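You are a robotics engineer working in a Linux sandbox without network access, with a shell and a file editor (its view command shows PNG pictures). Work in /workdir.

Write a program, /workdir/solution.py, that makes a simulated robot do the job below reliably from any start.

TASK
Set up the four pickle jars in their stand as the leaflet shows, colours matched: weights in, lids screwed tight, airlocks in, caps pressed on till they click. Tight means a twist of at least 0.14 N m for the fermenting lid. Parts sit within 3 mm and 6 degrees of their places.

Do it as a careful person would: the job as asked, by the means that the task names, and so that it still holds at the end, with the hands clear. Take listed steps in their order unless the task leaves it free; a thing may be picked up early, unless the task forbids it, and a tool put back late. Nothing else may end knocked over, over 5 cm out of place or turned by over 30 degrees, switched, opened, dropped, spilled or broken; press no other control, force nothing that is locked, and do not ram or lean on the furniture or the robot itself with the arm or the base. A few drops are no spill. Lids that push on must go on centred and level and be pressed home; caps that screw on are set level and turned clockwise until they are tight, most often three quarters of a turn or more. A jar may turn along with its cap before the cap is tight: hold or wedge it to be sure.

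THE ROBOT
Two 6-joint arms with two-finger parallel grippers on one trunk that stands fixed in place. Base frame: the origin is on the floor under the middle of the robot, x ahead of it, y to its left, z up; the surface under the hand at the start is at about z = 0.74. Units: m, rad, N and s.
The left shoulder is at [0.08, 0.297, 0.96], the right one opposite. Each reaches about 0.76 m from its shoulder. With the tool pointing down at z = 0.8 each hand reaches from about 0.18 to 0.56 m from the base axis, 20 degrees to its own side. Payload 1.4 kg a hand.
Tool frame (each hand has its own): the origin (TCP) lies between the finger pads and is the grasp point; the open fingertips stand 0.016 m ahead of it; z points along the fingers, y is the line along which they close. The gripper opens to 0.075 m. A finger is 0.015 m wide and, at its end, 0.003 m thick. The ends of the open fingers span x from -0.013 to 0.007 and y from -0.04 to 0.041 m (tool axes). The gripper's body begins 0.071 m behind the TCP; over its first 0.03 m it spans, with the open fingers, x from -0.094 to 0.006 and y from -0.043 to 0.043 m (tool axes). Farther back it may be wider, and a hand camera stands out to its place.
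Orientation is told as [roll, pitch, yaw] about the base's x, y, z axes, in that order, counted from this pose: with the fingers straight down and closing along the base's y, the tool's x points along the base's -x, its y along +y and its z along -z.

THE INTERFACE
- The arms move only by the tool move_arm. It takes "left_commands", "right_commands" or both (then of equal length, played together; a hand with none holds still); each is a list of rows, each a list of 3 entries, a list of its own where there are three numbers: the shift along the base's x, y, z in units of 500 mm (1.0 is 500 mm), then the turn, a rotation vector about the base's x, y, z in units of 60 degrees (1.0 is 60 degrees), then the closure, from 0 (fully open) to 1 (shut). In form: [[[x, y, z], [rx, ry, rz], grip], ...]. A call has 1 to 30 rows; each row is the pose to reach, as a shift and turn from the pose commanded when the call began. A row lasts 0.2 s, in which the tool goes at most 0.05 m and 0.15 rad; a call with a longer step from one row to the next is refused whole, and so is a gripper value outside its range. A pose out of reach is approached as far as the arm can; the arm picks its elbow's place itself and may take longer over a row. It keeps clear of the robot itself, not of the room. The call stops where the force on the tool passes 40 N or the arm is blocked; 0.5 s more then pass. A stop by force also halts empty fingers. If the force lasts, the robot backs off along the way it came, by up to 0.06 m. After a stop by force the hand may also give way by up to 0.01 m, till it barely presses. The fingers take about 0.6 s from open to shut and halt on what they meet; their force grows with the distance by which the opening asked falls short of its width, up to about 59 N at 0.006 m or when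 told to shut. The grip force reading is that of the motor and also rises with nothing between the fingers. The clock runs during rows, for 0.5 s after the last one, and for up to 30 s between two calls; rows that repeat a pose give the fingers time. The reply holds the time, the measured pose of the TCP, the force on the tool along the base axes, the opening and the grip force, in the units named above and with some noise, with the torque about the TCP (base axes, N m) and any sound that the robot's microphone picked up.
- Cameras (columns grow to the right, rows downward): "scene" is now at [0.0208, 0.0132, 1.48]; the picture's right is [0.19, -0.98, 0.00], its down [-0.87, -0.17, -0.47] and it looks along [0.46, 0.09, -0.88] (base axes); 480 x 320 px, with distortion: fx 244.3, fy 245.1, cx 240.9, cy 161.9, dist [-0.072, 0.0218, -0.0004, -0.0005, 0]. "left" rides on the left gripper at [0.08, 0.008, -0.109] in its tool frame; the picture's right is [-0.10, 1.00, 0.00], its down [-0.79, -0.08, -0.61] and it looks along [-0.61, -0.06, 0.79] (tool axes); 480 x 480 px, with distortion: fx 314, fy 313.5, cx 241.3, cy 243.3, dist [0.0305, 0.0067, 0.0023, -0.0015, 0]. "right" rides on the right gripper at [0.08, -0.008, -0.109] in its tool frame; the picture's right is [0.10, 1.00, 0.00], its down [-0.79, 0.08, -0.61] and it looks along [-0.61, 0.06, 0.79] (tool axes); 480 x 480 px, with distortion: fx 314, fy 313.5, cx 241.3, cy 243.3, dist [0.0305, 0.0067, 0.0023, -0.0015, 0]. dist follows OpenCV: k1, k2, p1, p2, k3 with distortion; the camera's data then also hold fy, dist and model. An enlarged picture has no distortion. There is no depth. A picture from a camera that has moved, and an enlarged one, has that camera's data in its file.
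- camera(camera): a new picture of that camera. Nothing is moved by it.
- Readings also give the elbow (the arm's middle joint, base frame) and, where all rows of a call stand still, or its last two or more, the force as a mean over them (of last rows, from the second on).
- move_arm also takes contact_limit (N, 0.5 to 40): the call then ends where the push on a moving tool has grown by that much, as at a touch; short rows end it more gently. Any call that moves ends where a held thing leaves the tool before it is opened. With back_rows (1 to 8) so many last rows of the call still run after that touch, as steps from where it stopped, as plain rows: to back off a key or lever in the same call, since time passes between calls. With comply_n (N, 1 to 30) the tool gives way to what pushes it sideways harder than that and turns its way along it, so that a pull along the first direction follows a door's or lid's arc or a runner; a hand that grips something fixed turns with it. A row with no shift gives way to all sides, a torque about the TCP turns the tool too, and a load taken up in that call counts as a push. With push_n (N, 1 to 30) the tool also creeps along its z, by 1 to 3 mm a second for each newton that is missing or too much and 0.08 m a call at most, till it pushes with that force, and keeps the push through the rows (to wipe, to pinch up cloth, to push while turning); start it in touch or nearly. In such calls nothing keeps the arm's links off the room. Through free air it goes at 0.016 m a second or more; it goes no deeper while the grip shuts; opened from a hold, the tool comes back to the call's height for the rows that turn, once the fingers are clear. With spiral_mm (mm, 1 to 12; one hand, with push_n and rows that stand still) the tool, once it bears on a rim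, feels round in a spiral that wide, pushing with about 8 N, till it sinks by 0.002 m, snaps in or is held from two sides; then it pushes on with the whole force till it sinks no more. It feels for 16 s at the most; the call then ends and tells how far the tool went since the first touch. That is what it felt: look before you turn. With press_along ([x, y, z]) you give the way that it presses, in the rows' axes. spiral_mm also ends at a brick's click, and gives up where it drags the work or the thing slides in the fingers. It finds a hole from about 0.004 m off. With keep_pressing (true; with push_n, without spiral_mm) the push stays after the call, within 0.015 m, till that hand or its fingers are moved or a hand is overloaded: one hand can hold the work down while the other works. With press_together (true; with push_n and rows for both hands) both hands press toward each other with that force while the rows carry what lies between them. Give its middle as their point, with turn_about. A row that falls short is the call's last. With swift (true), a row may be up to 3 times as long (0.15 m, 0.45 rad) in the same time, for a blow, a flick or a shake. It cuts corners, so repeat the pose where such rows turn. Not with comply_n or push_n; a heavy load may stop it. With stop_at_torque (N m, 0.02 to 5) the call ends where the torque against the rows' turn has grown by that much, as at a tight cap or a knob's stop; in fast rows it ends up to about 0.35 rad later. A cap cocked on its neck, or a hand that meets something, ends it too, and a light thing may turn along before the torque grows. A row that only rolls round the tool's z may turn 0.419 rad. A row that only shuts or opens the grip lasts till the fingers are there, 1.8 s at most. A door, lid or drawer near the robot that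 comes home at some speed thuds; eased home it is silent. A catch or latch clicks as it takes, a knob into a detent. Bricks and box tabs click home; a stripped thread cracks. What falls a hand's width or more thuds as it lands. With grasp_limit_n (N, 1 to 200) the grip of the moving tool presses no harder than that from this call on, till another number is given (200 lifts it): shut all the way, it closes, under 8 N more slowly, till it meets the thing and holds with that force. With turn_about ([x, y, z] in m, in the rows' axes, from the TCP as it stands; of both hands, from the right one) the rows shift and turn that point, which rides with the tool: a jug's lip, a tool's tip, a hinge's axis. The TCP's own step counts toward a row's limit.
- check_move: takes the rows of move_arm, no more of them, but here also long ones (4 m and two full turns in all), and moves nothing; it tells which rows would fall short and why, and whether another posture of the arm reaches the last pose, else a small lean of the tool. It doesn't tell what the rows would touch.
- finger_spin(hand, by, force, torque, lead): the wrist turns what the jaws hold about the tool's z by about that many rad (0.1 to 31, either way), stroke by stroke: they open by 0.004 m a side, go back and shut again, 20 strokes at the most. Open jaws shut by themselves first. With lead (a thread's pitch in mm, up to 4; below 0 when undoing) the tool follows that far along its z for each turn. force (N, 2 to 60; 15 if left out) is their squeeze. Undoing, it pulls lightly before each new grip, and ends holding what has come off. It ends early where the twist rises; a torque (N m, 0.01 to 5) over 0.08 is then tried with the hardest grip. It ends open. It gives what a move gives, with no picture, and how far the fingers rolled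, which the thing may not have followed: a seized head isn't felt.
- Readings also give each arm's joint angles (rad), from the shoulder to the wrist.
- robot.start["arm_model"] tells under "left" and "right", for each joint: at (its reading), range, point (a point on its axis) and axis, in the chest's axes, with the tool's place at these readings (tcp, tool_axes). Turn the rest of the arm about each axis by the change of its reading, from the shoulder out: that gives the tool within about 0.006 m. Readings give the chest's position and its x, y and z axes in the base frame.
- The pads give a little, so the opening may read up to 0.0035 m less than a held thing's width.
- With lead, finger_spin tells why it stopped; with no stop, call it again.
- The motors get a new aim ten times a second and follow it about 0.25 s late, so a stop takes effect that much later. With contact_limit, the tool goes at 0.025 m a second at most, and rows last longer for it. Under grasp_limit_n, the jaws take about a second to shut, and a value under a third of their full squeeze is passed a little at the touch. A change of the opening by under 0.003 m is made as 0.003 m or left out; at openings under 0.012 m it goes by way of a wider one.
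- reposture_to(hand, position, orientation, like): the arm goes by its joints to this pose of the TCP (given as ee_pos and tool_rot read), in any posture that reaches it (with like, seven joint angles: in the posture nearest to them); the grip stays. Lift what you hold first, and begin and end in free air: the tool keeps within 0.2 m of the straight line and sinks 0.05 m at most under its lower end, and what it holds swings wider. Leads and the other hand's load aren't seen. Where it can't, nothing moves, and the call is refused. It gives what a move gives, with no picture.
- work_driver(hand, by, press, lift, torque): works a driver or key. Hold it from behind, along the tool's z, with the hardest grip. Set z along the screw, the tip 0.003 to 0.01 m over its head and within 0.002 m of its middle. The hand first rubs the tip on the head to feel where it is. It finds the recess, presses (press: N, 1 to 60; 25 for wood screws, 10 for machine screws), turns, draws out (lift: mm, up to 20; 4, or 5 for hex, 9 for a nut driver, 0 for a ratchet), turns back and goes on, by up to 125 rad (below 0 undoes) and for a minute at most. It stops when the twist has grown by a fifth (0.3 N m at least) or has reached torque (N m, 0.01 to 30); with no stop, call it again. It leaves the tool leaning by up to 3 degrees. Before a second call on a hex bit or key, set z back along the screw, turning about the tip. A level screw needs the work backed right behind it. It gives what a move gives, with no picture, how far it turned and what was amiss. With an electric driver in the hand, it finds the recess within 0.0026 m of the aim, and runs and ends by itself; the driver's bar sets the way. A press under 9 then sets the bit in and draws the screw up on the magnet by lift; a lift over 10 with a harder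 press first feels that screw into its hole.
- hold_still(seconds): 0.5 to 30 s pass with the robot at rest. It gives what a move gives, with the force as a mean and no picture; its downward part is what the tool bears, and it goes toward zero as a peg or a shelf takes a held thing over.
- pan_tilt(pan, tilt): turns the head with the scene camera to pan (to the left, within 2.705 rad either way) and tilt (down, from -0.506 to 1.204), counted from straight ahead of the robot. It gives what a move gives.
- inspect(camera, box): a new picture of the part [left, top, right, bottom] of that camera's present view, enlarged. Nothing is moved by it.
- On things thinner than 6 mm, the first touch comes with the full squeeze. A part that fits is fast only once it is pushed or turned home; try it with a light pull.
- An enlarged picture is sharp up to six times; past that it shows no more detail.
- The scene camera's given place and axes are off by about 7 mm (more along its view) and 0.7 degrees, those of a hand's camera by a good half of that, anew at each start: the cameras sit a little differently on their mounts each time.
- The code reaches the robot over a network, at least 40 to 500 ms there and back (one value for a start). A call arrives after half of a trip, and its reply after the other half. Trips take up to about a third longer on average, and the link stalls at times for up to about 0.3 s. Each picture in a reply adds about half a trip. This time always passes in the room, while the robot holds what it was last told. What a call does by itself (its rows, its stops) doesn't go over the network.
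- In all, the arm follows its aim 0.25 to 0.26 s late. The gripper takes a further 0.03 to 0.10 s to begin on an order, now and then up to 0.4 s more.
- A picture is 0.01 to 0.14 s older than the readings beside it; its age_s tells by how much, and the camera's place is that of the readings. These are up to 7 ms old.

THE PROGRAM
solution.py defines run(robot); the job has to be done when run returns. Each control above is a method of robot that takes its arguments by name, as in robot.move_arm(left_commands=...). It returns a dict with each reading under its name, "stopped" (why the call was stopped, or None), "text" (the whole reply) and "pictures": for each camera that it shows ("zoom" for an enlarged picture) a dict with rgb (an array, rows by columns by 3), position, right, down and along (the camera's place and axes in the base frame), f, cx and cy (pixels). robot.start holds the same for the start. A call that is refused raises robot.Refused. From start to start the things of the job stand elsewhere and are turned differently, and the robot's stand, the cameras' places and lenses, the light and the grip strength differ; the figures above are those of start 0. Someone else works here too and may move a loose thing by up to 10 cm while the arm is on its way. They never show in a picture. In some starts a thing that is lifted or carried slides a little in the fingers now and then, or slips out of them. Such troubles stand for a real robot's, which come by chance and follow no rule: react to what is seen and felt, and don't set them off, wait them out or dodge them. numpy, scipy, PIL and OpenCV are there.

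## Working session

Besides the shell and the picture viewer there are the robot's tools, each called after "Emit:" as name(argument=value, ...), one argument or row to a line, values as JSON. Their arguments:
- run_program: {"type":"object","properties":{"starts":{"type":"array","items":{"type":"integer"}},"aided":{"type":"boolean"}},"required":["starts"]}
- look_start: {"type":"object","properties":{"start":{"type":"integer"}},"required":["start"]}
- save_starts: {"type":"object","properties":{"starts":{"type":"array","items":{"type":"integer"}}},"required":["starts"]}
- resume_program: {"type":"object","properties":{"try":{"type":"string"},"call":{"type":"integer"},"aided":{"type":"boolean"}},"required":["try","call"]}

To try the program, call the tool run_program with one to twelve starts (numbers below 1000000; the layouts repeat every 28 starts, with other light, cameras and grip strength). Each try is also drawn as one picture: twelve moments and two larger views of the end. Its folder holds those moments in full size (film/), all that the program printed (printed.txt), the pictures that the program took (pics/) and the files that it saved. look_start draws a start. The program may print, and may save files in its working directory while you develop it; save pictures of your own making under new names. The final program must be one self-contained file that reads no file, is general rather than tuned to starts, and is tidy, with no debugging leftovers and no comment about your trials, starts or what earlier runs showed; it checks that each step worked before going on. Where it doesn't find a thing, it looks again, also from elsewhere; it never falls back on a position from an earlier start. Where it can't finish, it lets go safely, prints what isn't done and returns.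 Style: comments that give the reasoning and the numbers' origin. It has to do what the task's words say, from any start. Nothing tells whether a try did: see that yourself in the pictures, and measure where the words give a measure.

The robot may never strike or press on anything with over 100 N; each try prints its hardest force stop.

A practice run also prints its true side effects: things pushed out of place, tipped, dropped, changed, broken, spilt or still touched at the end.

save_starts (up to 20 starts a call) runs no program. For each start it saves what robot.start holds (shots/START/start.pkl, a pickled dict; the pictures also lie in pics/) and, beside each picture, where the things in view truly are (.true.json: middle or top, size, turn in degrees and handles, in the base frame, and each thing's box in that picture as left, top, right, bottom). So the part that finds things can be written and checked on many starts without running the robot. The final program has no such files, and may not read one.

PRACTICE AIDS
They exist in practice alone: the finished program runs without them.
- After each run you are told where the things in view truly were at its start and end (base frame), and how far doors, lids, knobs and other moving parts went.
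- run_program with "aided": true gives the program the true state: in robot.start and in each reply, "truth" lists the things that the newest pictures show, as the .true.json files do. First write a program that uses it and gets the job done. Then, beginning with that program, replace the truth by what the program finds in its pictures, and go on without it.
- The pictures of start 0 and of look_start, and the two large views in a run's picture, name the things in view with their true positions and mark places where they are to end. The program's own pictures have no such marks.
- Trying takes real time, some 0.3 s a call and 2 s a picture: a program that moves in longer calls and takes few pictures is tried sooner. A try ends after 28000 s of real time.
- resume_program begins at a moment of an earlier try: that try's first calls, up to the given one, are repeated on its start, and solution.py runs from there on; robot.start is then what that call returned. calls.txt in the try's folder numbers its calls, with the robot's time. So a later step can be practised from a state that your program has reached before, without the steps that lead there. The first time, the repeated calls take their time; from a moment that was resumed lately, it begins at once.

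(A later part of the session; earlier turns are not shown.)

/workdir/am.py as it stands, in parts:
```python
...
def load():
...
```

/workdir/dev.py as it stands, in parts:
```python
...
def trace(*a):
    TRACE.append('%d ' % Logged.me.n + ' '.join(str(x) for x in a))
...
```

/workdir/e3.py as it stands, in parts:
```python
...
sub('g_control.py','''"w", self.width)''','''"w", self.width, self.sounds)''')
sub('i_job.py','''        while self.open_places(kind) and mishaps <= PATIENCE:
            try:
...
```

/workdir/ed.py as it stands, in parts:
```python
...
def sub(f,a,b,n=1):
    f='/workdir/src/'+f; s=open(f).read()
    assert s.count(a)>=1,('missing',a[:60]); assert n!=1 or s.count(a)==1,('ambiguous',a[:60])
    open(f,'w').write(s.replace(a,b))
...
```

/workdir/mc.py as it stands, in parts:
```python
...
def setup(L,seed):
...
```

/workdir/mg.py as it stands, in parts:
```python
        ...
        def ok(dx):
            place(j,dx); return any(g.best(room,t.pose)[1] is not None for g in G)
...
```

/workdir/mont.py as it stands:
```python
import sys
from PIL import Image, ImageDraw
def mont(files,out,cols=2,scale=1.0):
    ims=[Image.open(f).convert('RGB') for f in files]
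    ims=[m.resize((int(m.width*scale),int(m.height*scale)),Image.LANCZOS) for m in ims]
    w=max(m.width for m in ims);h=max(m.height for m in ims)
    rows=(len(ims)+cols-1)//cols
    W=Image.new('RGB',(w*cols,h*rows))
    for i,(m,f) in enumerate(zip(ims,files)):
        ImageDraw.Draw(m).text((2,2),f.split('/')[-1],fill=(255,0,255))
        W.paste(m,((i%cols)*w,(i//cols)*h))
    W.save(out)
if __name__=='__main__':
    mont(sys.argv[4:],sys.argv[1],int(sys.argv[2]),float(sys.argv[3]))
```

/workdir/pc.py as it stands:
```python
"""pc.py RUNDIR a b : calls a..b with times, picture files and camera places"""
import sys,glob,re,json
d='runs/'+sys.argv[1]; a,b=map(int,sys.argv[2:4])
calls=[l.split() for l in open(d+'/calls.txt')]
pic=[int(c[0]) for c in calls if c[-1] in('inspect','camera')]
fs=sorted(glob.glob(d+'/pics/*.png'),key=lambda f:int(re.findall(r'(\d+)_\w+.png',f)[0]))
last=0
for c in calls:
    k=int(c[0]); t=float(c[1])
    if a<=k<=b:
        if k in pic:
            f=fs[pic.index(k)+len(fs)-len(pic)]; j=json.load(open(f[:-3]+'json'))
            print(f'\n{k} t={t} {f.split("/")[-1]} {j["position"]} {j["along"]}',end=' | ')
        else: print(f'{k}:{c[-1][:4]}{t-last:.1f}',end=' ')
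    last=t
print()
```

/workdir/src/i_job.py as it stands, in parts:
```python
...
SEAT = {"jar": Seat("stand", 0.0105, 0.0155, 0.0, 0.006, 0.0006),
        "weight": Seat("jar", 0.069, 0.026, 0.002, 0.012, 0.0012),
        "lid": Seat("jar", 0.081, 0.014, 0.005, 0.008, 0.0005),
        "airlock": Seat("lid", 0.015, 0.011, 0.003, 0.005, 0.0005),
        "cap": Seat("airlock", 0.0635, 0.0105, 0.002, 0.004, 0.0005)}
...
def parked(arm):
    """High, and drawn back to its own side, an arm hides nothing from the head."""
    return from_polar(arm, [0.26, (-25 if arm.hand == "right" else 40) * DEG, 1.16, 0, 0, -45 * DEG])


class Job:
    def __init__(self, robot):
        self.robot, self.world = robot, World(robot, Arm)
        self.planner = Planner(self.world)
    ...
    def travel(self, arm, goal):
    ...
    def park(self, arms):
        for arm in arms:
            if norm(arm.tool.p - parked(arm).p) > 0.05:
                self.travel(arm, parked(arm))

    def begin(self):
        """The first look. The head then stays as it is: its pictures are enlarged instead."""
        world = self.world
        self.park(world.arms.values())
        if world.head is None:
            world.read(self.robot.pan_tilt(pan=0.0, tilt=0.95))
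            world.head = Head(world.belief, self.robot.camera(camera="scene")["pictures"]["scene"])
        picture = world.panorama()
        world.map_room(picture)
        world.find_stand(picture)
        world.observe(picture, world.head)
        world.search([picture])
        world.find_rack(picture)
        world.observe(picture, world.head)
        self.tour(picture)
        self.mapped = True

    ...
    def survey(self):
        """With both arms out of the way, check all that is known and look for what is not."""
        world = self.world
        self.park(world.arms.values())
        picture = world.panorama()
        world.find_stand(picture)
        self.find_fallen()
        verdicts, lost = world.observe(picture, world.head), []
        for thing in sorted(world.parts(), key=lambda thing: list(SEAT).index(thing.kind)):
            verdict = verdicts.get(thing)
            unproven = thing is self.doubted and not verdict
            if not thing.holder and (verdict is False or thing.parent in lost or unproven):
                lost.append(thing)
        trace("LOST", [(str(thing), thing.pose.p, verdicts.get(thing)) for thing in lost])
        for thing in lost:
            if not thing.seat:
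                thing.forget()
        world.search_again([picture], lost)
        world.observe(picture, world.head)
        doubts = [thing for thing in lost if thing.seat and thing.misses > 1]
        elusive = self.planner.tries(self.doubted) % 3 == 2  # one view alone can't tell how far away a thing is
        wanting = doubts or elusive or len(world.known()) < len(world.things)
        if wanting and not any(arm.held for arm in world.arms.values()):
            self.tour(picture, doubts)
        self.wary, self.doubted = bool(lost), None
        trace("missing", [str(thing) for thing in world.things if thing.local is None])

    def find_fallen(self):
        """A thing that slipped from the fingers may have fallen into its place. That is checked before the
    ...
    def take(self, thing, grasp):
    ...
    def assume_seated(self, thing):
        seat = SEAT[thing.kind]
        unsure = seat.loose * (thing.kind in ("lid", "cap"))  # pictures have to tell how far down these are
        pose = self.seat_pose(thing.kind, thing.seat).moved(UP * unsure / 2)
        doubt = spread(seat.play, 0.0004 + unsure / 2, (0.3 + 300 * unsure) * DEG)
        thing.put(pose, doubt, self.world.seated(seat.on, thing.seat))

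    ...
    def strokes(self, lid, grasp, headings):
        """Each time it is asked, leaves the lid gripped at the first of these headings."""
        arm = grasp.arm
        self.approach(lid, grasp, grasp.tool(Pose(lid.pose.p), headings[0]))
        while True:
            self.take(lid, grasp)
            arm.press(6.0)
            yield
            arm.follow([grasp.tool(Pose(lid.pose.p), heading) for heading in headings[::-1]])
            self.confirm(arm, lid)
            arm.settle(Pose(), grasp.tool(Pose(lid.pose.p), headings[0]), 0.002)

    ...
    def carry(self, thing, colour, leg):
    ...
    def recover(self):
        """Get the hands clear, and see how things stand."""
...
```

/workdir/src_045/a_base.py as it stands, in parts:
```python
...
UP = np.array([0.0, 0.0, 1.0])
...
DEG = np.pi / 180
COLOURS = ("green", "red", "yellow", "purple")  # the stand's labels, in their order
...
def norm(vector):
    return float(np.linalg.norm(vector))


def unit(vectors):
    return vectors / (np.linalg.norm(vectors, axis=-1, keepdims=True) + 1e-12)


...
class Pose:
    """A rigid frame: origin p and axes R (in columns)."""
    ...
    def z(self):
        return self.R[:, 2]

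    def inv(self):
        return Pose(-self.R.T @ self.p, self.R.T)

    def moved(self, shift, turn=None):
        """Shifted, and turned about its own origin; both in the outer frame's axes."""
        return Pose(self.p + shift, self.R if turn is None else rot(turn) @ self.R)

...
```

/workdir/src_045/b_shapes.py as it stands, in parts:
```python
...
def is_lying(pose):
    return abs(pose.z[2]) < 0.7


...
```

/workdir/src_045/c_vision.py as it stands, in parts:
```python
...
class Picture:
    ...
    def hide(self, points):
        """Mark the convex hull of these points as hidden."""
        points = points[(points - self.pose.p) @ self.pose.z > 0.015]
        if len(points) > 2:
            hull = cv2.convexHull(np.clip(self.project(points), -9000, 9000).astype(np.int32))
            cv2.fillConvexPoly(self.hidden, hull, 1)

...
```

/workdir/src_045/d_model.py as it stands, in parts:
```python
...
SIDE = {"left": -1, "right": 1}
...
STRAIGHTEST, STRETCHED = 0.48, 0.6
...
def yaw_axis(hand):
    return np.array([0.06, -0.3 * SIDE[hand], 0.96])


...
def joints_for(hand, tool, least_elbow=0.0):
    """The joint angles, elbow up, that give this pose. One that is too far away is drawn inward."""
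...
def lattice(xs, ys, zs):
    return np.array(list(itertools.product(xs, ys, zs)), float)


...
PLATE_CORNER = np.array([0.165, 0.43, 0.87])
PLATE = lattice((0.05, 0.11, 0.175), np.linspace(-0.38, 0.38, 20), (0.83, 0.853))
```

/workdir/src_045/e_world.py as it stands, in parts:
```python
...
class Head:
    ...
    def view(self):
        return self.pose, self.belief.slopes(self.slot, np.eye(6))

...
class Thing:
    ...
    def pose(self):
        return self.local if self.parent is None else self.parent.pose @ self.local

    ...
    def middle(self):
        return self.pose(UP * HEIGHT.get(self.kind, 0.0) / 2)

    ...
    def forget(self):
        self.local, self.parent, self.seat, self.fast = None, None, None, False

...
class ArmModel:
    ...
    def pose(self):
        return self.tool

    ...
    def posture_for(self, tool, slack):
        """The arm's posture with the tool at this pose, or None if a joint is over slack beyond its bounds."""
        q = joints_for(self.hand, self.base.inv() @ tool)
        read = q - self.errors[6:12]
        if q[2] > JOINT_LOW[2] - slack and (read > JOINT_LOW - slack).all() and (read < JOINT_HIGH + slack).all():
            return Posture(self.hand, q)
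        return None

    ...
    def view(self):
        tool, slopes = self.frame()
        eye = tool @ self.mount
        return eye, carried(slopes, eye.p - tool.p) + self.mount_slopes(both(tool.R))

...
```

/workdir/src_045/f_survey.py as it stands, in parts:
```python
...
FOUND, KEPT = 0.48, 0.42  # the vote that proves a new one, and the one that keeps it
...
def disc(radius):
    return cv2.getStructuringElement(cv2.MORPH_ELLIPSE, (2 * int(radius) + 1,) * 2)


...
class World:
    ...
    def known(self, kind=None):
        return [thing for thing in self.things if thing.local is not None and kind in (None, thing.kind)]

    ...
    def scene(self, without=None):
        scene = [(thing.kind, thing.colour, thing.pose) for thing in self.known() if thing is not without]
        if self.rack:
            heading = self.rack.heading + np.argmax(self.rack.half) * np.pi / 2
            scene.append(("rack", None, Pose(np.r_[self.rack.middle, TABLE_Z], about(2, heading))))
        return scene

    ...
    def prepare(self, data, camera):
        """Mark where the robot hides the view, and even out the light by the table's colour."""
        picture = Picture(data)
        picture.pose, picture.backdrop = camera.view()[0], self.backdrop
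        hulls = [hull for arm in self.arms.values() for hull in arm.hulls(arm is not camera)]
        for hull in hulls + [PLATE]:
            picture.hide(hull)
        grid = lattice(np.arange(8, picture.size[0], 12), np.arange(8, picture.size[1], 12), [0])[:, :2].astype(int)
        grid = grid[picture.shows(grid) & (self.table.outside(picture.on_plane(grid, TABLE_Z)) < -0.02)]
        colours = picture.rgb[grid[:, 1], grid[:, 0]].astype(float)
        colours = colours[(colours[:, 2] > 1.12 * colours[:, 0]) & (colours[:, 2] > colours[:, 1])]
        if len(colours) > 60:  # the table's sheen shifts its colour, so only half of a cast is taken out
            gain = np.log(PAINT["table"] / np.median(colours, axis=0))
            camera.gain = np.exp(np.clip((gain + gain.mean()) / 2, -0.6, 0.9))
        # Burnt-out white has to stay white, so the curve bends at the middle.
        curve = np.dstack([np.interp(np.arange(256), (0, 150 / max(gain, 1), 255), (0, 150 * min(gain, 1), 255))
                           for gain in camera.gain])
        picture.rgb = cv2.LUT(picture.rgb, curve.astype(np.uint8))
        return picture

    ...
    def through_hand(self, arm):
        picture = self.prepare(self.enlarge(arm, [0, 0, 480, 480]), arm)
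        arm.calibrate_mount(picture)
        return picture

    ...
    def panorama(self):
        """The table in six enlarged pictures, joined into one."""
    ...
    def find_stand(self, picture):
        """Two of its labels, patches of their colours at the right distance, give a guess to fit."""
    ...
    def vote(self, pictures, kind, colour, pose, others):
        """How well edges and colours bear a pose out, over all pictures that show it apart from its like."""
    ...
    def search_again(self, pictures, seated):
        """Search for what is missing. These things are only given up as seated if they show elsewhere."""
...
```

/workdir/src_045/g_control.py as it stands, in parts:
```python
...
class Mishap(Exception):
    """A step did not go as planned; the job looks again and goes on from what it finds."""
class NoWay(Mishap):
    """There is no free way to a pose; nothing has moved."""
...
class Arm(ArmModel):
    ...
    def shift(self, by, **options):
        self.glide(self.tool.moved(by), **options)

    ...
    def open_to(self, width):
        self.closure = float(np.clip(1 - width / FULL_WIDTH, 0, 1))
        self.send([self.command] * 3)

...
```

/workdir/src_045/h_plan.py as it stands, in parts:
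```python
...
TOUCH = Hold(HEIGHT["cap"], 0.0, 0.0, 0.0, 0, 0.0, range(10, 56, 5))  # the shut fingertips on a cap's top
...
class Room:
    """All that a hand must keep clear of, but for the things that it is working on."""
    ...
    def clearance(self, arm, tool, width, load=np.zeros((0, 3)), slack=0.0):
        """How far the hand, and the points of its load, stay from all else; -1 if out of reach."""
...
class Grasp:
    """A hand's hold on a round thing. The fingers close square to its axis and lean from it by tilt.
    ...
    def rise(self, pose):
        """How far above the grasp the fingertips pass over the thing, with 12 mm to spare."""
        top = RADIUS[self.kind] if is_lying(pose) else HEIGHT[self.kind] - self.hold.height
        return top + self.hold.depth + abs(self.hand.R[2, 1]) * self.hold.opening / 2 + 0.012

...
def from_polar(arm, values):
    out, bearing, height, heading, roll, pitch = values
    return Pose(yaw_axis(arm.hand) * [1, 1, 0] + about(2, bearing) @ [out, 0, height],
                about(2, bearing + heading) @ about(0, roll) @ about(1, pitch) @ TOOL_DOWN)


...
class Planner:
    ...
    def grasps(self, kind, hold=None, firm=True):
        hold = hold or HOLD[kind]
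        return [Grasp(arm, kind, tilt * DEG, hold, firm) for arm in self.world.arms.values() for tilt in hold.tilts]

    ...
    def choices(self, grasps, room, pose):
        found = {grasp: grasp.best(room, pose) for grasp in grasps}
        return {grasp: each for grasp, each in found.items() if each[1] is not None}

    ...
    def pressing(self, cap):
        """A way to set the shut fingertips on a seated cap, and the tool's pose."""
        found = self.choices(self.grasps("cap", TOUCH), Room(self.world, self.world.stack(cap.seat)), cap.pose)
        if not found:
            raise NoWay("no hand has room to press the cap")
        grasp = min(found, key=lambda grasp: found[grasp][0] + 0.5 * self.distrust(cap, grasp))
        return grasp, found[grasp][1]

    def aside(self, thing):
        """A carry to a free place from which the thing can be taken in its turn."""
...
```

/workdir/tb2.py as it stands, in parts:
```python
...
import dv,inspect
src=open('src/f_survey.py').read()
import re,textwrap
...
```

```bash
cd /workdir
cat > /tmp/a.py <<'E'
import glob,json,re,numpy as np,cv2
for d in sorted(glob.glob('runs/04[56]_start*'))[::2]+['runs/046_start343']:
    out=[]; H=[]
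    for f in sorted(glob.glob(d+'/pics/*_zoom.json'))[:400]:
        j=json.load(open(f)); p=np.array(j['position']); R=np.array([j['right'],j['down'],j['along']])
        head=p[2]>1.4
        P=np.array([[x,y,0.85] for x in ((0.135,0.145) if head else (0.11,0.125)) for y in np.linspace(-0.2,0.2,30)]); v=(P-p)@R.T
        u=(v[:,:2]/v[:,2:]*j['f']+[j['cx'],j['cy']]).astype(int); ok=(v[:,2]>0.03)&(u>5).all(1)&(u[:,0]<475)&(u[:,1]<(315 if head else 200))
        if ok.sum()>8:
            c=cv2.GaussianBlur(cv2.imread(f[:-4]+'png'),(0,0),1)[u[ok,1],u[ok,0]].astype(int); (out if head else H).append([np.percentile(c.max(1),80),np.percentile(np.ptp(c,axis=1),80)])
    print(d[-3:],'head',np.median(out,0) if out else '', 'hand',len(H),np.max(H,0) if H else '')
E
python3 - < /tmp/a.py; cat > /tmp/b.py <<'E'
from mc import *
def sweep(self,room,pose,least):
    offset = pose.p - yaw_axis(self.arm.hand)
    headings = np.arctan2(offset[1], offset[0]) + np.arange(90, -91, -5) * DEG
    free = [room.clearance(self.arm, tool, self.hold.opening, slack=-0.1) > 0.008 and self.arm.posture_for(tool,0.0).q[2]>least
            and self.arm.posture_for(tool.moved(UP * (self.rise(pose) + 0.01)), 0.0) is not None for tool in (self.tool(pose, heading) for heading in headings)]
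    runs = [list(headings[list(run)]) for ok, run in itertools.groupby(range(len(free)), free.__getitem__) if ok]
    return max(runs, key=len, default=[])
for L in (0,1,2,9,11,13,17,20,23,27):
    R,j=setup(L,0); W=j.world
    for kind in SEAT:
        for t,c in zip(W.known(kind),COLOURS):
            t.seat=t.colour or c; j.assume_seated(t)
    caps=[]
    for t in W.known('cap'):
        g,tool=j.planner.pressing(t); caps.append(f'{g.tilt/DEG:.0f}/{g.arm.posture_for(tool,0).q[2]:.2f}')
    for t in W.known('cap')+W.known('airlock'): t.forget()
    s=''
    for least in (0.6,0.75,0.85):
        Grasp.sweep=lambda self,room,pose:sweep(self,room,pose,least)
        s+=' |'+''.join(f' {g.arm.hand[0]}{g.tilt/DEG:.0f}/{len(h)}' for g,h in map(j.planner.turning,W.known('lid')))
    print(L,s,'| caps',*caps)
E
python3 - < /tmp/b.py
```

```text
324 head [49. 11.] hand 0 
326 head [59.5  1. ] hand 2 [97.2  4. ]
328 head [88.5  4. ] hand 0 
330 head [61.4  3.4] hand 0 
332 head [44.2  5. ] hand 1 [7. 5.]
334 head [69.5  9.6] hand 0 
336 head [40.8  4. ] hand 0 
338 head [74.8  6. ] hand 0 
340 head [74.1  9. ] hand 0 
342 head [107.7  21. ] hand 0 
344 head [102.  12.] hand 0 
346 head [64.6  8. ] hand 0 
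343 head [57.  4.] hand 8 [92.  8.]
0  | l10/37 l10/37 l10/37 r10/37 | l10/37 l10/37 l10/37 r10/37 | l10/37 l10/37 l10/37 r15/37 | caps 15/1.39 20/1.42 20/1.18 25/1.16
1  | l15/31 l25/19 r25/23 r15/31 | l15/31 l25/19 r25/23 r15/31 | l15/26 l25/17 r25/21 r15/31 | caps 25/1.09 35/1.17 30/1.05 25/1.12
2  | l25/27 l30/10 r20/25 r10/37 | l25/27 l30/10 r20/25 r10/37 | l25/25 l30/9 r25/27 r10/37 | caps 30/1.11 35/0.99 30/1.16 25/1.21
9  | r10/37 r10/32 r25/23 l30/19 | r10/37 r10/32 r25/23 l30/19 | r10/37 r15/33 r25/21 l30/18 | caps 25/1.30 25/1.14 30/1.04 35/1.09
11  | l15/31 l25/20 r15/25 r10/37 | l15/31 l25/20 r15/25 r10/37 | l15/31 l25/18 r20/29 r10/37 | caps 25/1.15 35/1.19 30/1.25 25/1.28
13  | l10/37 r10/37 r10/37 r10/37 | l10/37 r10/37 r10/37 r10/37 | l10/37 r15/35 r10/37 r10/37 | caps 20/1.20 25/1.16 20/1.29 15/1.31
17  | l25/14 l30/6 r25/17 r10/37 | l25/14 l30/6 r25/17 r10/37 | l25/11 l30/6 r25/15 r10/37 | caps 35/1.09 35/0.97 35/1.14 25/1.18
20  | l25/19 l30/6 r30/7 r25/19 | l25/19 l30/6 r30/7 r25/19 | l25/16 l35/6 r35/7 r25/17 | caps 35/1.17 40/1.08 40/1.10 35/1.16
23  | l10/37 l25/25 r25/26 r10/35 | l10/37 l25/25 r25/26 r10/35 | l10/37 l25/23 r25/25 r10/35 | caps 25/1.19 30/1.08 30/1.11 25/1.19
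27  | l25/22 r25/25 r10/29 r10/37 | l25/22 r25/25 r10/29 r10/37 | l25/20 r25/23 r15/33 r10/37 | caps 30/1.02 30/1.09 25/1.14 25/1.25
```

```bash
cd /workdir; cat > /tmp/a.py <<'E'
import glob,pickle,numpy as np,os
n=0
for d in sorted(glob.glob('runs/0[23]*_start*')):
    if not os.path.exists(d+'/log.pkl'): continue
    try: L=pickle.load(open(d+'/log.pkl','rb'))
    except Exception as e: continue
    L=[l for l in L if isinstance(l[2],dict) and 'left_ee_pos' in l[2]]
    for i,l in enumerate(L[1:-4],1):
        if l[2].get('stopped') and l[0]=='move_arm' and n<14 and not any(m[2].get('stopped') for m in L[max(i-8,0):i]):
            o='right' if 'left_commands' in l[1] else 'left'
            if any(o+'_commands' in m[1] for m in L[i-1:i+4]): continue
            p=np.array([m[2][o+'_ee_pos'] for m in L[i-1:i+4]]); n+=1
            print(d[5:],i,l[2]['stopped'][18:60],o,((p[1:]-p[0])*1e3).round(1).tolist()[::3])
E
python3 - < /tmp/a.py
```

```text
(no output)
```

```bash
cd /workdir && cat dev.py | cut -c1-220 | head -40; grep -l STOP runs/*/trace.txt | tr '\n' ' '
```

```text
# ---- development harness ----
import pickle, io, base64, zlib, time, traceback
np.set_printoptions(precision=4, suppress=True, linewidth=220)
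TRACE = []
class Logged:
    def __init__(s, robot, n=0):
        s.r, s.n, s.log, s.start, s.Refused = robot, n, [], robot.start, robot.Refused
        Logged.me = s; s.keep('start', {}, robot.start)
    def keep(s, name, k, r):
        d = {a: b for a, b in r.items() if a != 'pictures'}
        d['pictures'] = {c: {a: b for a, b in p.items() if a != 'rgb'} for c, p in r.get('pictures', {}).items()}
        if name in ('camera', 'inspect'):
            cv2.imwrite('p%04d.jpg' % s.n, list(r['pictures'].values())[0]['rgb'][..., ::-1], [1, 95])
        s.log.append((s.n, name, k, d))
    def __getattr__(s, name):
        def call(**k):
            r = getattr(s.r, name)(**k); s.n += 1; s.keep(name, k, r); return r
        return call
def trace(*a):
    TRACE.append('%d ' % Logged.me.n + ' '.join(str(x) for x in a))
class Pk(pickle.Pickler):
    def persistent_id(s, o):
        if isinstance(o, Logged): return 'ROBOT'
        if isinstance(o, type) and globals().get(o.__name__) is o and o.__module__ == Pose.__module__: return o.__name__
class Un(pickle.Unpickler):
    def persistent_load(s, i): return Logged.me if i == 'ROBOT' else globals()[i]
STATES = {}
def snapshot(job):
    b = io.BytesIO(); cov = job.world.belief.cov; Pk(b).dump(job); STATES[Logged.me.n] = zlib.compress(b.getvalue()); trace('SNAP')
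def restore(text): return Un(io.BytesIO(zlib.decompress(base64.b64decode(text)))).load()
def harness(robot, main, n=0):
    r = Logged(robot, n)
    try: main(r)
    except Exception: trace(traceback.format_exc()); print(traceback.format_exc()[-600:])
    finally:
        pickle.dump(r.log, open('log.pkl', 'wb')); pickle.dump(STATES, open('states.pkl', 'wb')); open('trace.txt', 'w').write('\n'.join(TRACE) + '\n')
KIND = {'stand': 'stand', 'jar': 'jar', 'weight': 'weight', 'airlock': 'airlock', 'lid': 'lid', 'cap': 'cap'}
def check(things):
runs/012_start1/trace.txt runs/013_start1/trace.txt runs/013_start3/trace.txt runs/017_start1/trace.txt runs/018_start1/trace.txt runs/019_start0/trace.txt runs/019_start1/trace.txt runs/019_start4/trace.txt runs/020_start9/trace.txt runs/021_start119/trace.txt runs/021_start121/trace.txt runs/021_start123/trace.txt runs/021_start126/trace.txt runs/021_start132/trace.txt runs/021_start135/trace.txt runs/021_start139/trace.txt runs/026_start114/trace.txt runs/026_start115/trace.txt runs/026_start116/trace.txt runs/026_start123/trace.txt runs/026_start135/trace.txt runs/028_start160/trace.txt runs/028_start161/trace.txt runs/030_start193/trace.txt runs/043_start200/trace.txt 
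```

```bash
cd /workdir && cat > /tmp/a.py <<'E'
import glob,pickle,numpy as np,os
for d in sorted(glob.glob('runs/0[234]*_start*')):
    if not os.path.exists(d+'/log.pkl'): continue
    try: L=pickle.load(open(d+'/log.pkl','rb'))
    except Exception as e: continue
    L=[l[1:] for l in L if 'left_ee_pos' in l[3]]; n=0
    for i,l in enumerate(L[1:-8],1):
        if l[2].get('stopped') and l[0]=='move_arm' and n<2:
            o='right' if 'left_commands' in l[1] else 'left'
            if any(o+'_commands' in m[1] for m in L[i-1:i+6]): continue
            p=np.array([m[2][o+'_ee_pos'] for m in L[i-1:i+6]]); n+=1
            print(d[5:],l[2]['stopped'][28:62],'|',o,((p[1:]-p[0])*1e3).round(1)[[0,1,5]].tolist(),[m[0][:4] for m in L[i+1:i+6]].count('repo'))
E
python3 - < /tmp/a.py
```

```text
020_start9 : the arm was blocked; the command | right [[0.0, -0.1, 0.0], [0.0, -0.1, 0.0], [0.0, -0.2, 0.0]] 1
020_start9 ): the arm was blocked; the comman | left [[0.2, -0.2, -0.1], [0.2, -0.2, -0.1], [0.2, -0.2, -0.1]] 1
021_start121 : the arm was blocked; the command | right [[0.0, 0.1, -0.1], [0.0, 0.1, -0.1], [0.0, 0.1, 0.0]] 1
021_start123 : the force on the tool passed its | right [[0.2, 0.3, 0.0], [0.2, 0.5, 0.0], [0.1, 0.8, 0.1]] 0
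021_start123 : the force on the tool passed its | right [[0.0, 0.2, 0.0], [0.0, 0.2, 0.0], [0.1, 0.8, 0.1]] 0
021_start126 : the arm was blocked; the command | right [[0.0, 0.0, 0.0], [0.0, 0.0, 0.0], [0.0, 0.0, 0.2]] 1
021_start132 : the arm was blocked; the command | right [[0.1, 0.1, 0.0], [0.1, 0.1, 0.0], [0.2, 0.1, 0.2]] 1
021_start132 ): the arm was blocked (hand on so | left [[0.1, 0.0, 0.0], [0.1, 0.0, 0.0], [0.1, 0.0, 0.0]] 1
021_start135 : the held thing left the tool; th | right [[0.1, -0.1, -0.1], [0.1, 0.0, -0.1], [0.1, 0.0, 0.0]] 1
021_start139 : the arm was blocked; the command | right [[0.0, 0.0, -0.1], [0.0, 0.0, -0.1], [0.0, 0.0, -0.1]] 1
021_start139 : the arm was blocked; the command | right [[0.0, 0.0, 0.0], [0.0, 0.0, 0.0], [0.0, 0.1, 0.0]] 1
026_start114 : the arm was blocked; the command | right [[0.0, 0.0, 0.0], [0.0, 0.0, 0.0], [0.1, 0.1, 0.0]] 1
026_start116 ): the held thing left the tool; t | right [[0.0, 0.0, 0.0], [0.1, 0.0, 0.0], [0.1, 0.0, 0.2]] 1
026_start123 : the force on the tool passed its | right [[0.2, 0.1, 0.0], [0.2, 0.4, 0.0], [0.2, 0.3, 0.0]] 0
026_start123 ): the force on the tool passed it | right [[0.0, 0.3, 0.0], [0.0, 0.2, 0.0], [0.0, 0.2, 0.0]] 1
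026_start135 : the held thing left the tool; th | right [[0.0, 0.0, 0.0], [0.0, -0.1, 0.0], [0.0, -0.1, 0.0]] 1
028_start160 ): the arm was blocked; the comman | right [[0.2, 0.1, 0.1], [0.2, 0.1, 0.1], [0.2, 0.1, 0.1]] 1
028_start161 ): the held thing left the tool; t | left [[0.3, 0.1, 0.1], [0.4, 0.0, 0.1], [0.4, 0.1, 0.1]] 1
030_start193 : the arm was blocked; the command | right [[0.1, 0.2, 0.0], [0.1, 0.2, 0.0], [0.1, 0.2, 0.0]] 1
043_start200 : the held thing left the tool; th | right [[0.0, -0.1, 0.0], [0.0, -0.1, 0.0], [0.0, -0.1, 0.0]] 1
```

```bash
cd /workdir && cat > /tmp/a.py <<'E'
import re,numpy as np
for d in '026_start114 026_start116 026_start135 028_start160 028_start161 030_start193 021_start126 021_start139'.split():
    rows=[]; stops=[]
    for l in open(f'runs/{d}/trace.txt'):
        if ' STOP ' in l: stops.append((int(l.split()[0]),'left' if 'left hand' in l else 'right'))
        m=re.match(r'(\d+) +drive (\w+) (\d+) short \[(.*?)\] xyz \[(.*?)\]',l)
        if m and int(m[3])>8: rows.append((int(m[1]),m[2],np.array(m[4].split(),float),np.array(m[5].split(),float)))
    k,h=stops[0]; o='left' if h=='right' else 'right'
    for hand in (o,h):
        end=min([s for s,w in stops[1:]]+[1e9])
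        b=np.array([r[3] for r in rows if r[1]==hand and r[0]<k]); a=np.array([r[3] for r in rows if r[1]==hand and k<r[0]<end])
        if len(a)>3 and len(b)>3: print(d,k,'other' if hand==o else 'same ',len(b),len(a),np.median(b,0).round(1),np.median(a,0).round(1))
E
python3 - < /tmp/a.py
```

```text
026_start114 605 other 60 27 [0.1 0.5 0.6] [-0.5  0.3  0.5]
026_start114 605 same  45 13 [ 0.6 -0.2  1.4] [0.2 0.1 0.9]
026_start116 704 other 49 240 [0.7 0.4 1.3] [ 0.4 -0.5  0.2]
026_start116 704 same  65 211 [ 0.7 -0.5  0.7] [0.3 0.2 0.4]
026_start135 728 other 52 12 [0.5 0.2 1.2] [0.  1.4 1.4]
026_start135 728 same  55 6 [0.8 0.  0.9] [0.6 0.  0.6]
028_start160 466 other 43 29 [ 0.7 -0.6  0.8] [-0.4 -0.2  1.8]
028_start160 466 same  25 47 [0.5 0.2 1.1] [ 0.8 -0.1  1.5]
028_start161 720 other 63 4 [0.7 0.  0.9] [ 0.5 -0.2  0.4]
028_start161 720 same  58 16 [-0.1  0.8  1. ] [0.5 0.5 0.9]
030_start193 166 other 14 63 [ 0.3 -0.1  0.6] [0.  0.  0.7]
030_start193 166 same  13 35 [ 0.4 -0.1  0.4] [0.5 0.2 0.5]
021_start126 797 other 72 7 [-0.3  0.6  1.1] [-0.9  0.8  2.8]
021_start126 797 same  50 4 [ 0.4 -0.6  1. ] [ 0.4 -0.   0.1]
021_start139 833 same  76 5 [ 0.4 -0.1  1.2] [ 0.6 -0.1  2.3]
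```

```bash
cd /workdir; cat > /tmp/a.py <<'E'
from sn import *
import glob,re
def q_of(f,hand):
    j=json.load(open(f)); cam=Pose(j['position'],np.array([j['right'],j['down'],j['along']]).T); s=SIDE[hand]
    U,_,V=np.linalg.svd(np.array([[0.10*s,1,0],[-0.79,0.08*s,-0.61],[-0.61,0.06*s,0.79]]).T)
    tool=cam@Pose([0.08,-0.008*s,-0.109],U@V).inv(); return tool,joints_for(hand,tool)
for n in (711,716,736,755,771):
    t,q=q_of(f'runs/046_start347/pics/{n}_zoom.json','right'); print(n,t.p.round(4),'tilt',round(np.arccos(-t.z[2])/DEG,1),q.round(2))
E
python3 - < /tmp/a.py; python3 pc.py 046_start347 618 657 | cut -c1-200; P=runs/046_start347/pics; python3 mont.py /tmp/m.png 4 0.8 $P/711_zoom.png $P/712_zoom.png $P/716_zoom.png $P/736_zoom.png
```

```text
711 [ 0.5273 -0.0707  0.8876] tilt 19.9 [ 0.43  1.05  0.6   1.34  1.26 -1.21]
716 [ 0.5273 -0.0676  0.8573] tilt 20.4 [ 0.44  1.02  0.78  1.18  1.25 -1.2 ]
736 [ 0.5284 -0.0707  0.8447] tilt 19.9 [ 0.43  1.02  0.82  1.14  1.26 -1.2 ]
755 [ 0.5291 -0.0704  0.8438] tilt 20.1 [ 0.43  1.03  0.81  1.14  1.26 -1.21]
771 [ 0.5306 -0.0699  0.8436] tilt 20.1 [ 0.43  1.05  0.78  1.16  1.25 -1.22]

618 t=1168.7 672_zoom.png [0.0314, 0.0001, 1.4897] [0.5816, 0.0005, -0.8135] | 619:move2.3 
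620 t=1171.2 674_zoom.png [0.3313, 0.2844, 0.8364] [0.9686, -0.0715, -0.238] | 621:move1.3 622:move2.0 
623 t=1174.7 678_zoom.png [0.329, 0.2854, 0.8007] [0.9673, -0.0746, -0.2426] | 624:move1.3 625:move2.7 626:move1.8 
627 t=1180.7 682_zoom.png [0.3312, 0.2857, 0.8309] [0.972, -0.0805, -0.2207] | 628:move6.1 
629 t=1187.0 684_zoom.png [0.4429, 0.0276, 0.9404] [0.5624, -0.802, -0.201] | 
630 t=1187.5 685_zoom.png [0.0314, 0.0001, 1.4897] [0.5816, 0.0005, -0.8135] | 631:move1.7 
632 t=1189.5 687_zoom.png [0.4409, 0.0258, 0.9151] [0.5613, -0.8011, -0.208] | 
633 t=1190.0 688_zoom.png [0.0314, 0.0001, 1.4897] [0.5816, 0.0005, -0.8135] | 634:move1.3 635:move1.2 636:move1.1 637:move1.2 638:move1.2 639:move1.1 640:move1.2 641:move1.2 642:move1.1 643:move2.3 6
649 t=1211.5 704_zoom.png [0.4434, 0.0277, 0.9439] [0.5652, -0.8036, -0.1867] | 
650 t=1211.9 705_zoom.png [0.0314, 0.0001, 1.4897] [0.5816, 0.0005, -0.8135] | 651:move7.1 652:move3.4 653:move1.3 654:move6.8 655:move3.3 
656 t=1234.2 711_zoom.png [0.5424, -0.1819, 0.9634] [-0.1144, 0.8331, -0.5411] | 
657 t=1234.6 712_zoom.png [0.0314, 0.0001, 1.4897] [0.5816, 0.0005, -0.8135] | 
```

View /tmp/m.png

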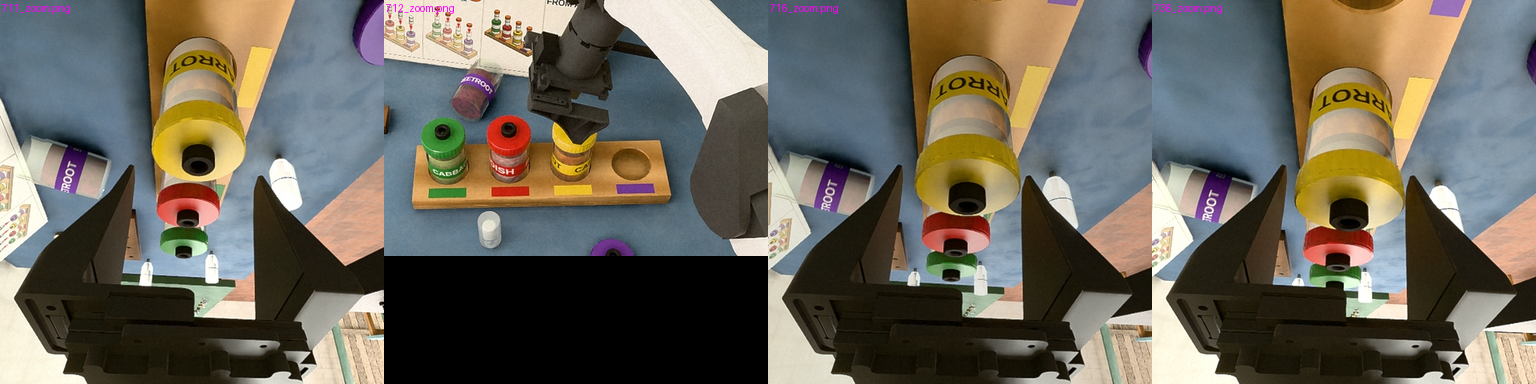

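```bash
cd /workdir; python3 - <<'E'
from ed import *
sub('d_model.py','lattice((0.05, 0.11, 0.175), np','lattice((0.05, 0.11, 0.14), np')
sub('f_survey.py','''        hulls = [hull for arm in self.arms.values() for hull in arm.hulls(arm is not camera)]
''','''        # The plate's edge may lie up to 35 mm farther out. There, only what is dark grey is taken for it.
        picture.hide(PLATE + [0.035, 0, 0])
        smooth = cv2.blur(picture.rgb, (3, 3))
        picture.hidden &= cv2.dilate(np.uint8((smooth.max(2) < 140) & (np.ptp(smooth, axis=2) < 30)), disc(3))
        hulls = [hull for arm in self.arms.values() for hull in arm.hulls(arm is not camera)]
''')
sub('i_job.py','''    return from_polar(arm, [0.26, (-25 if arm.hand == "right" else 40) * DEG, 1.16, 0, 0, -45 * DEG])
''','''    return from_polar(arm, [0.26, (-25 if arm.hand == "right" else 40) * DEG, 1.16, 0, 0, -45 * DEG])


def is_parked(arm):
    return norm(arm.tool.p - parked(arm).p) < 0.05
''')
sub('i_job.py','if norm(arm.tool.p - parked(arm).p) > 0.05:','if not is_parked(arm):')
sub('i_job.py','''        world = self.world
        self.park(world.arms.values())
        picture = world.panorama()
        world.find_stand(picture)
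        self.find_fallen()
''','''        world = self.world
        # To the head, an airlock that lies pointing away looks upright. A hand that is still near sees the difference.
        views = [world.through_hand(arm) for arm in world.arms.values() if not arm.held and not is_parked(arm)]
        self.park(world.arms.values())
        picture = world.panorama()
        world.find_stand(picture)
        self.find_fallen()
''')
sub('i_job.py','''            unproven = thing is self.doubted and not verdict
''','''            if thing is self.doubted and verdict and views and not thing.seat:
                verdict = world.vote(views, thing.kind, thing.colour, thing.pose, world.scene(thing)) > KEPT
            unproven = thing is self.doubted and not verdict
''')
sub('i_job.py','world.search_again([picture], lost)','world.search_again([picture] + views, lost)')
sub('i_job.py','''        while True:
            self.take(lid, grasp)
''','''        while True:
            if arm.q[2] < STRETCHED:  # shutting on the seated lid could pull the elbow straight
                raise Mishap(f"the {arm.hand} arm is too far stretched to turn the {lid}")
            self.take(lid, grasp)
''')
import json
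fp={}
for s,n in ((347,800),(339,1100),(336,420),(343,520)):
    fp[tuple(json.load(open(f'runs/046_start{s}/pics/000_left.json'))['position'])]=n
open('xt.py','w').write(f'FP={fp!r}\n'+'''
class Enough(BaseException): pass
def main(robot):
    p=robot.start['pictures']['left']['position']; n=[v for k,v in FP.items() if norm(np.array(k)-p)<0.002]
    if n:
        global snapshot
        keep=snapshot
        def snapshot(job):
            keep(job)
            if robot.n>n[0]: raise Enough
        try: run_job(robot)
        except Enough: print('cut')
        return
    job=Job(robot); job.recover(); W,P=job.world,job.planner
    t=min((t for t in W.known('airlock') if not is_lying(t.pose)),key=lambda t:t.pose.p[0]); job.carry(t,None,P.aside(t))
    out=unit((t.pose.p-W.head.pose.p)*[1,1,0]); hold=TOUCH._replace(height=0.062)
    f=P.choices(P.grasps('airlock',hold),Room(W,[t]),Pose(t.pose.p-0.035*out)); g=min(f,key=lambda g:f[g][0]); arm=g.arm
    job.park(a for a in W.arms.values() if a is not arm); arm.open_to(0.0); job.travel(arm,f[g][1].moved(UP*0.05)); arm.shift(-UP*0.05)
    arm.shift(0.04*out,pace=0.004); arm.shift(UP*0.06-0.01*out); job.park([arm]); job.doubted=t; job.recover(); snapshot(job)
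    for _ in range(5):
        print('belief',None if t.local is None else (t.middle.round(3),is_lying(t.pose),round(np.arctan2(*t.pose.z[1::-1])/DEG)))
        try:
            leg=t.local is not None and P.aside(t)
            if not leg: raise NoWay('no leg')
            job.carry(t,None,leg); print('carried to',t.middle.round(3),is_lying(t.pose)); break
        except Mishap as e: print(e); trace('MISHAP',e); job.recover(); snapshot(job)
    job.park(W.arms.values())
''')
E
python3 mk.py xt.py && cat > /tmp/a.py <<'E'
from sn import *
print('ok')
E
python3 - < /tmp/a.py
```

```text
ok
```

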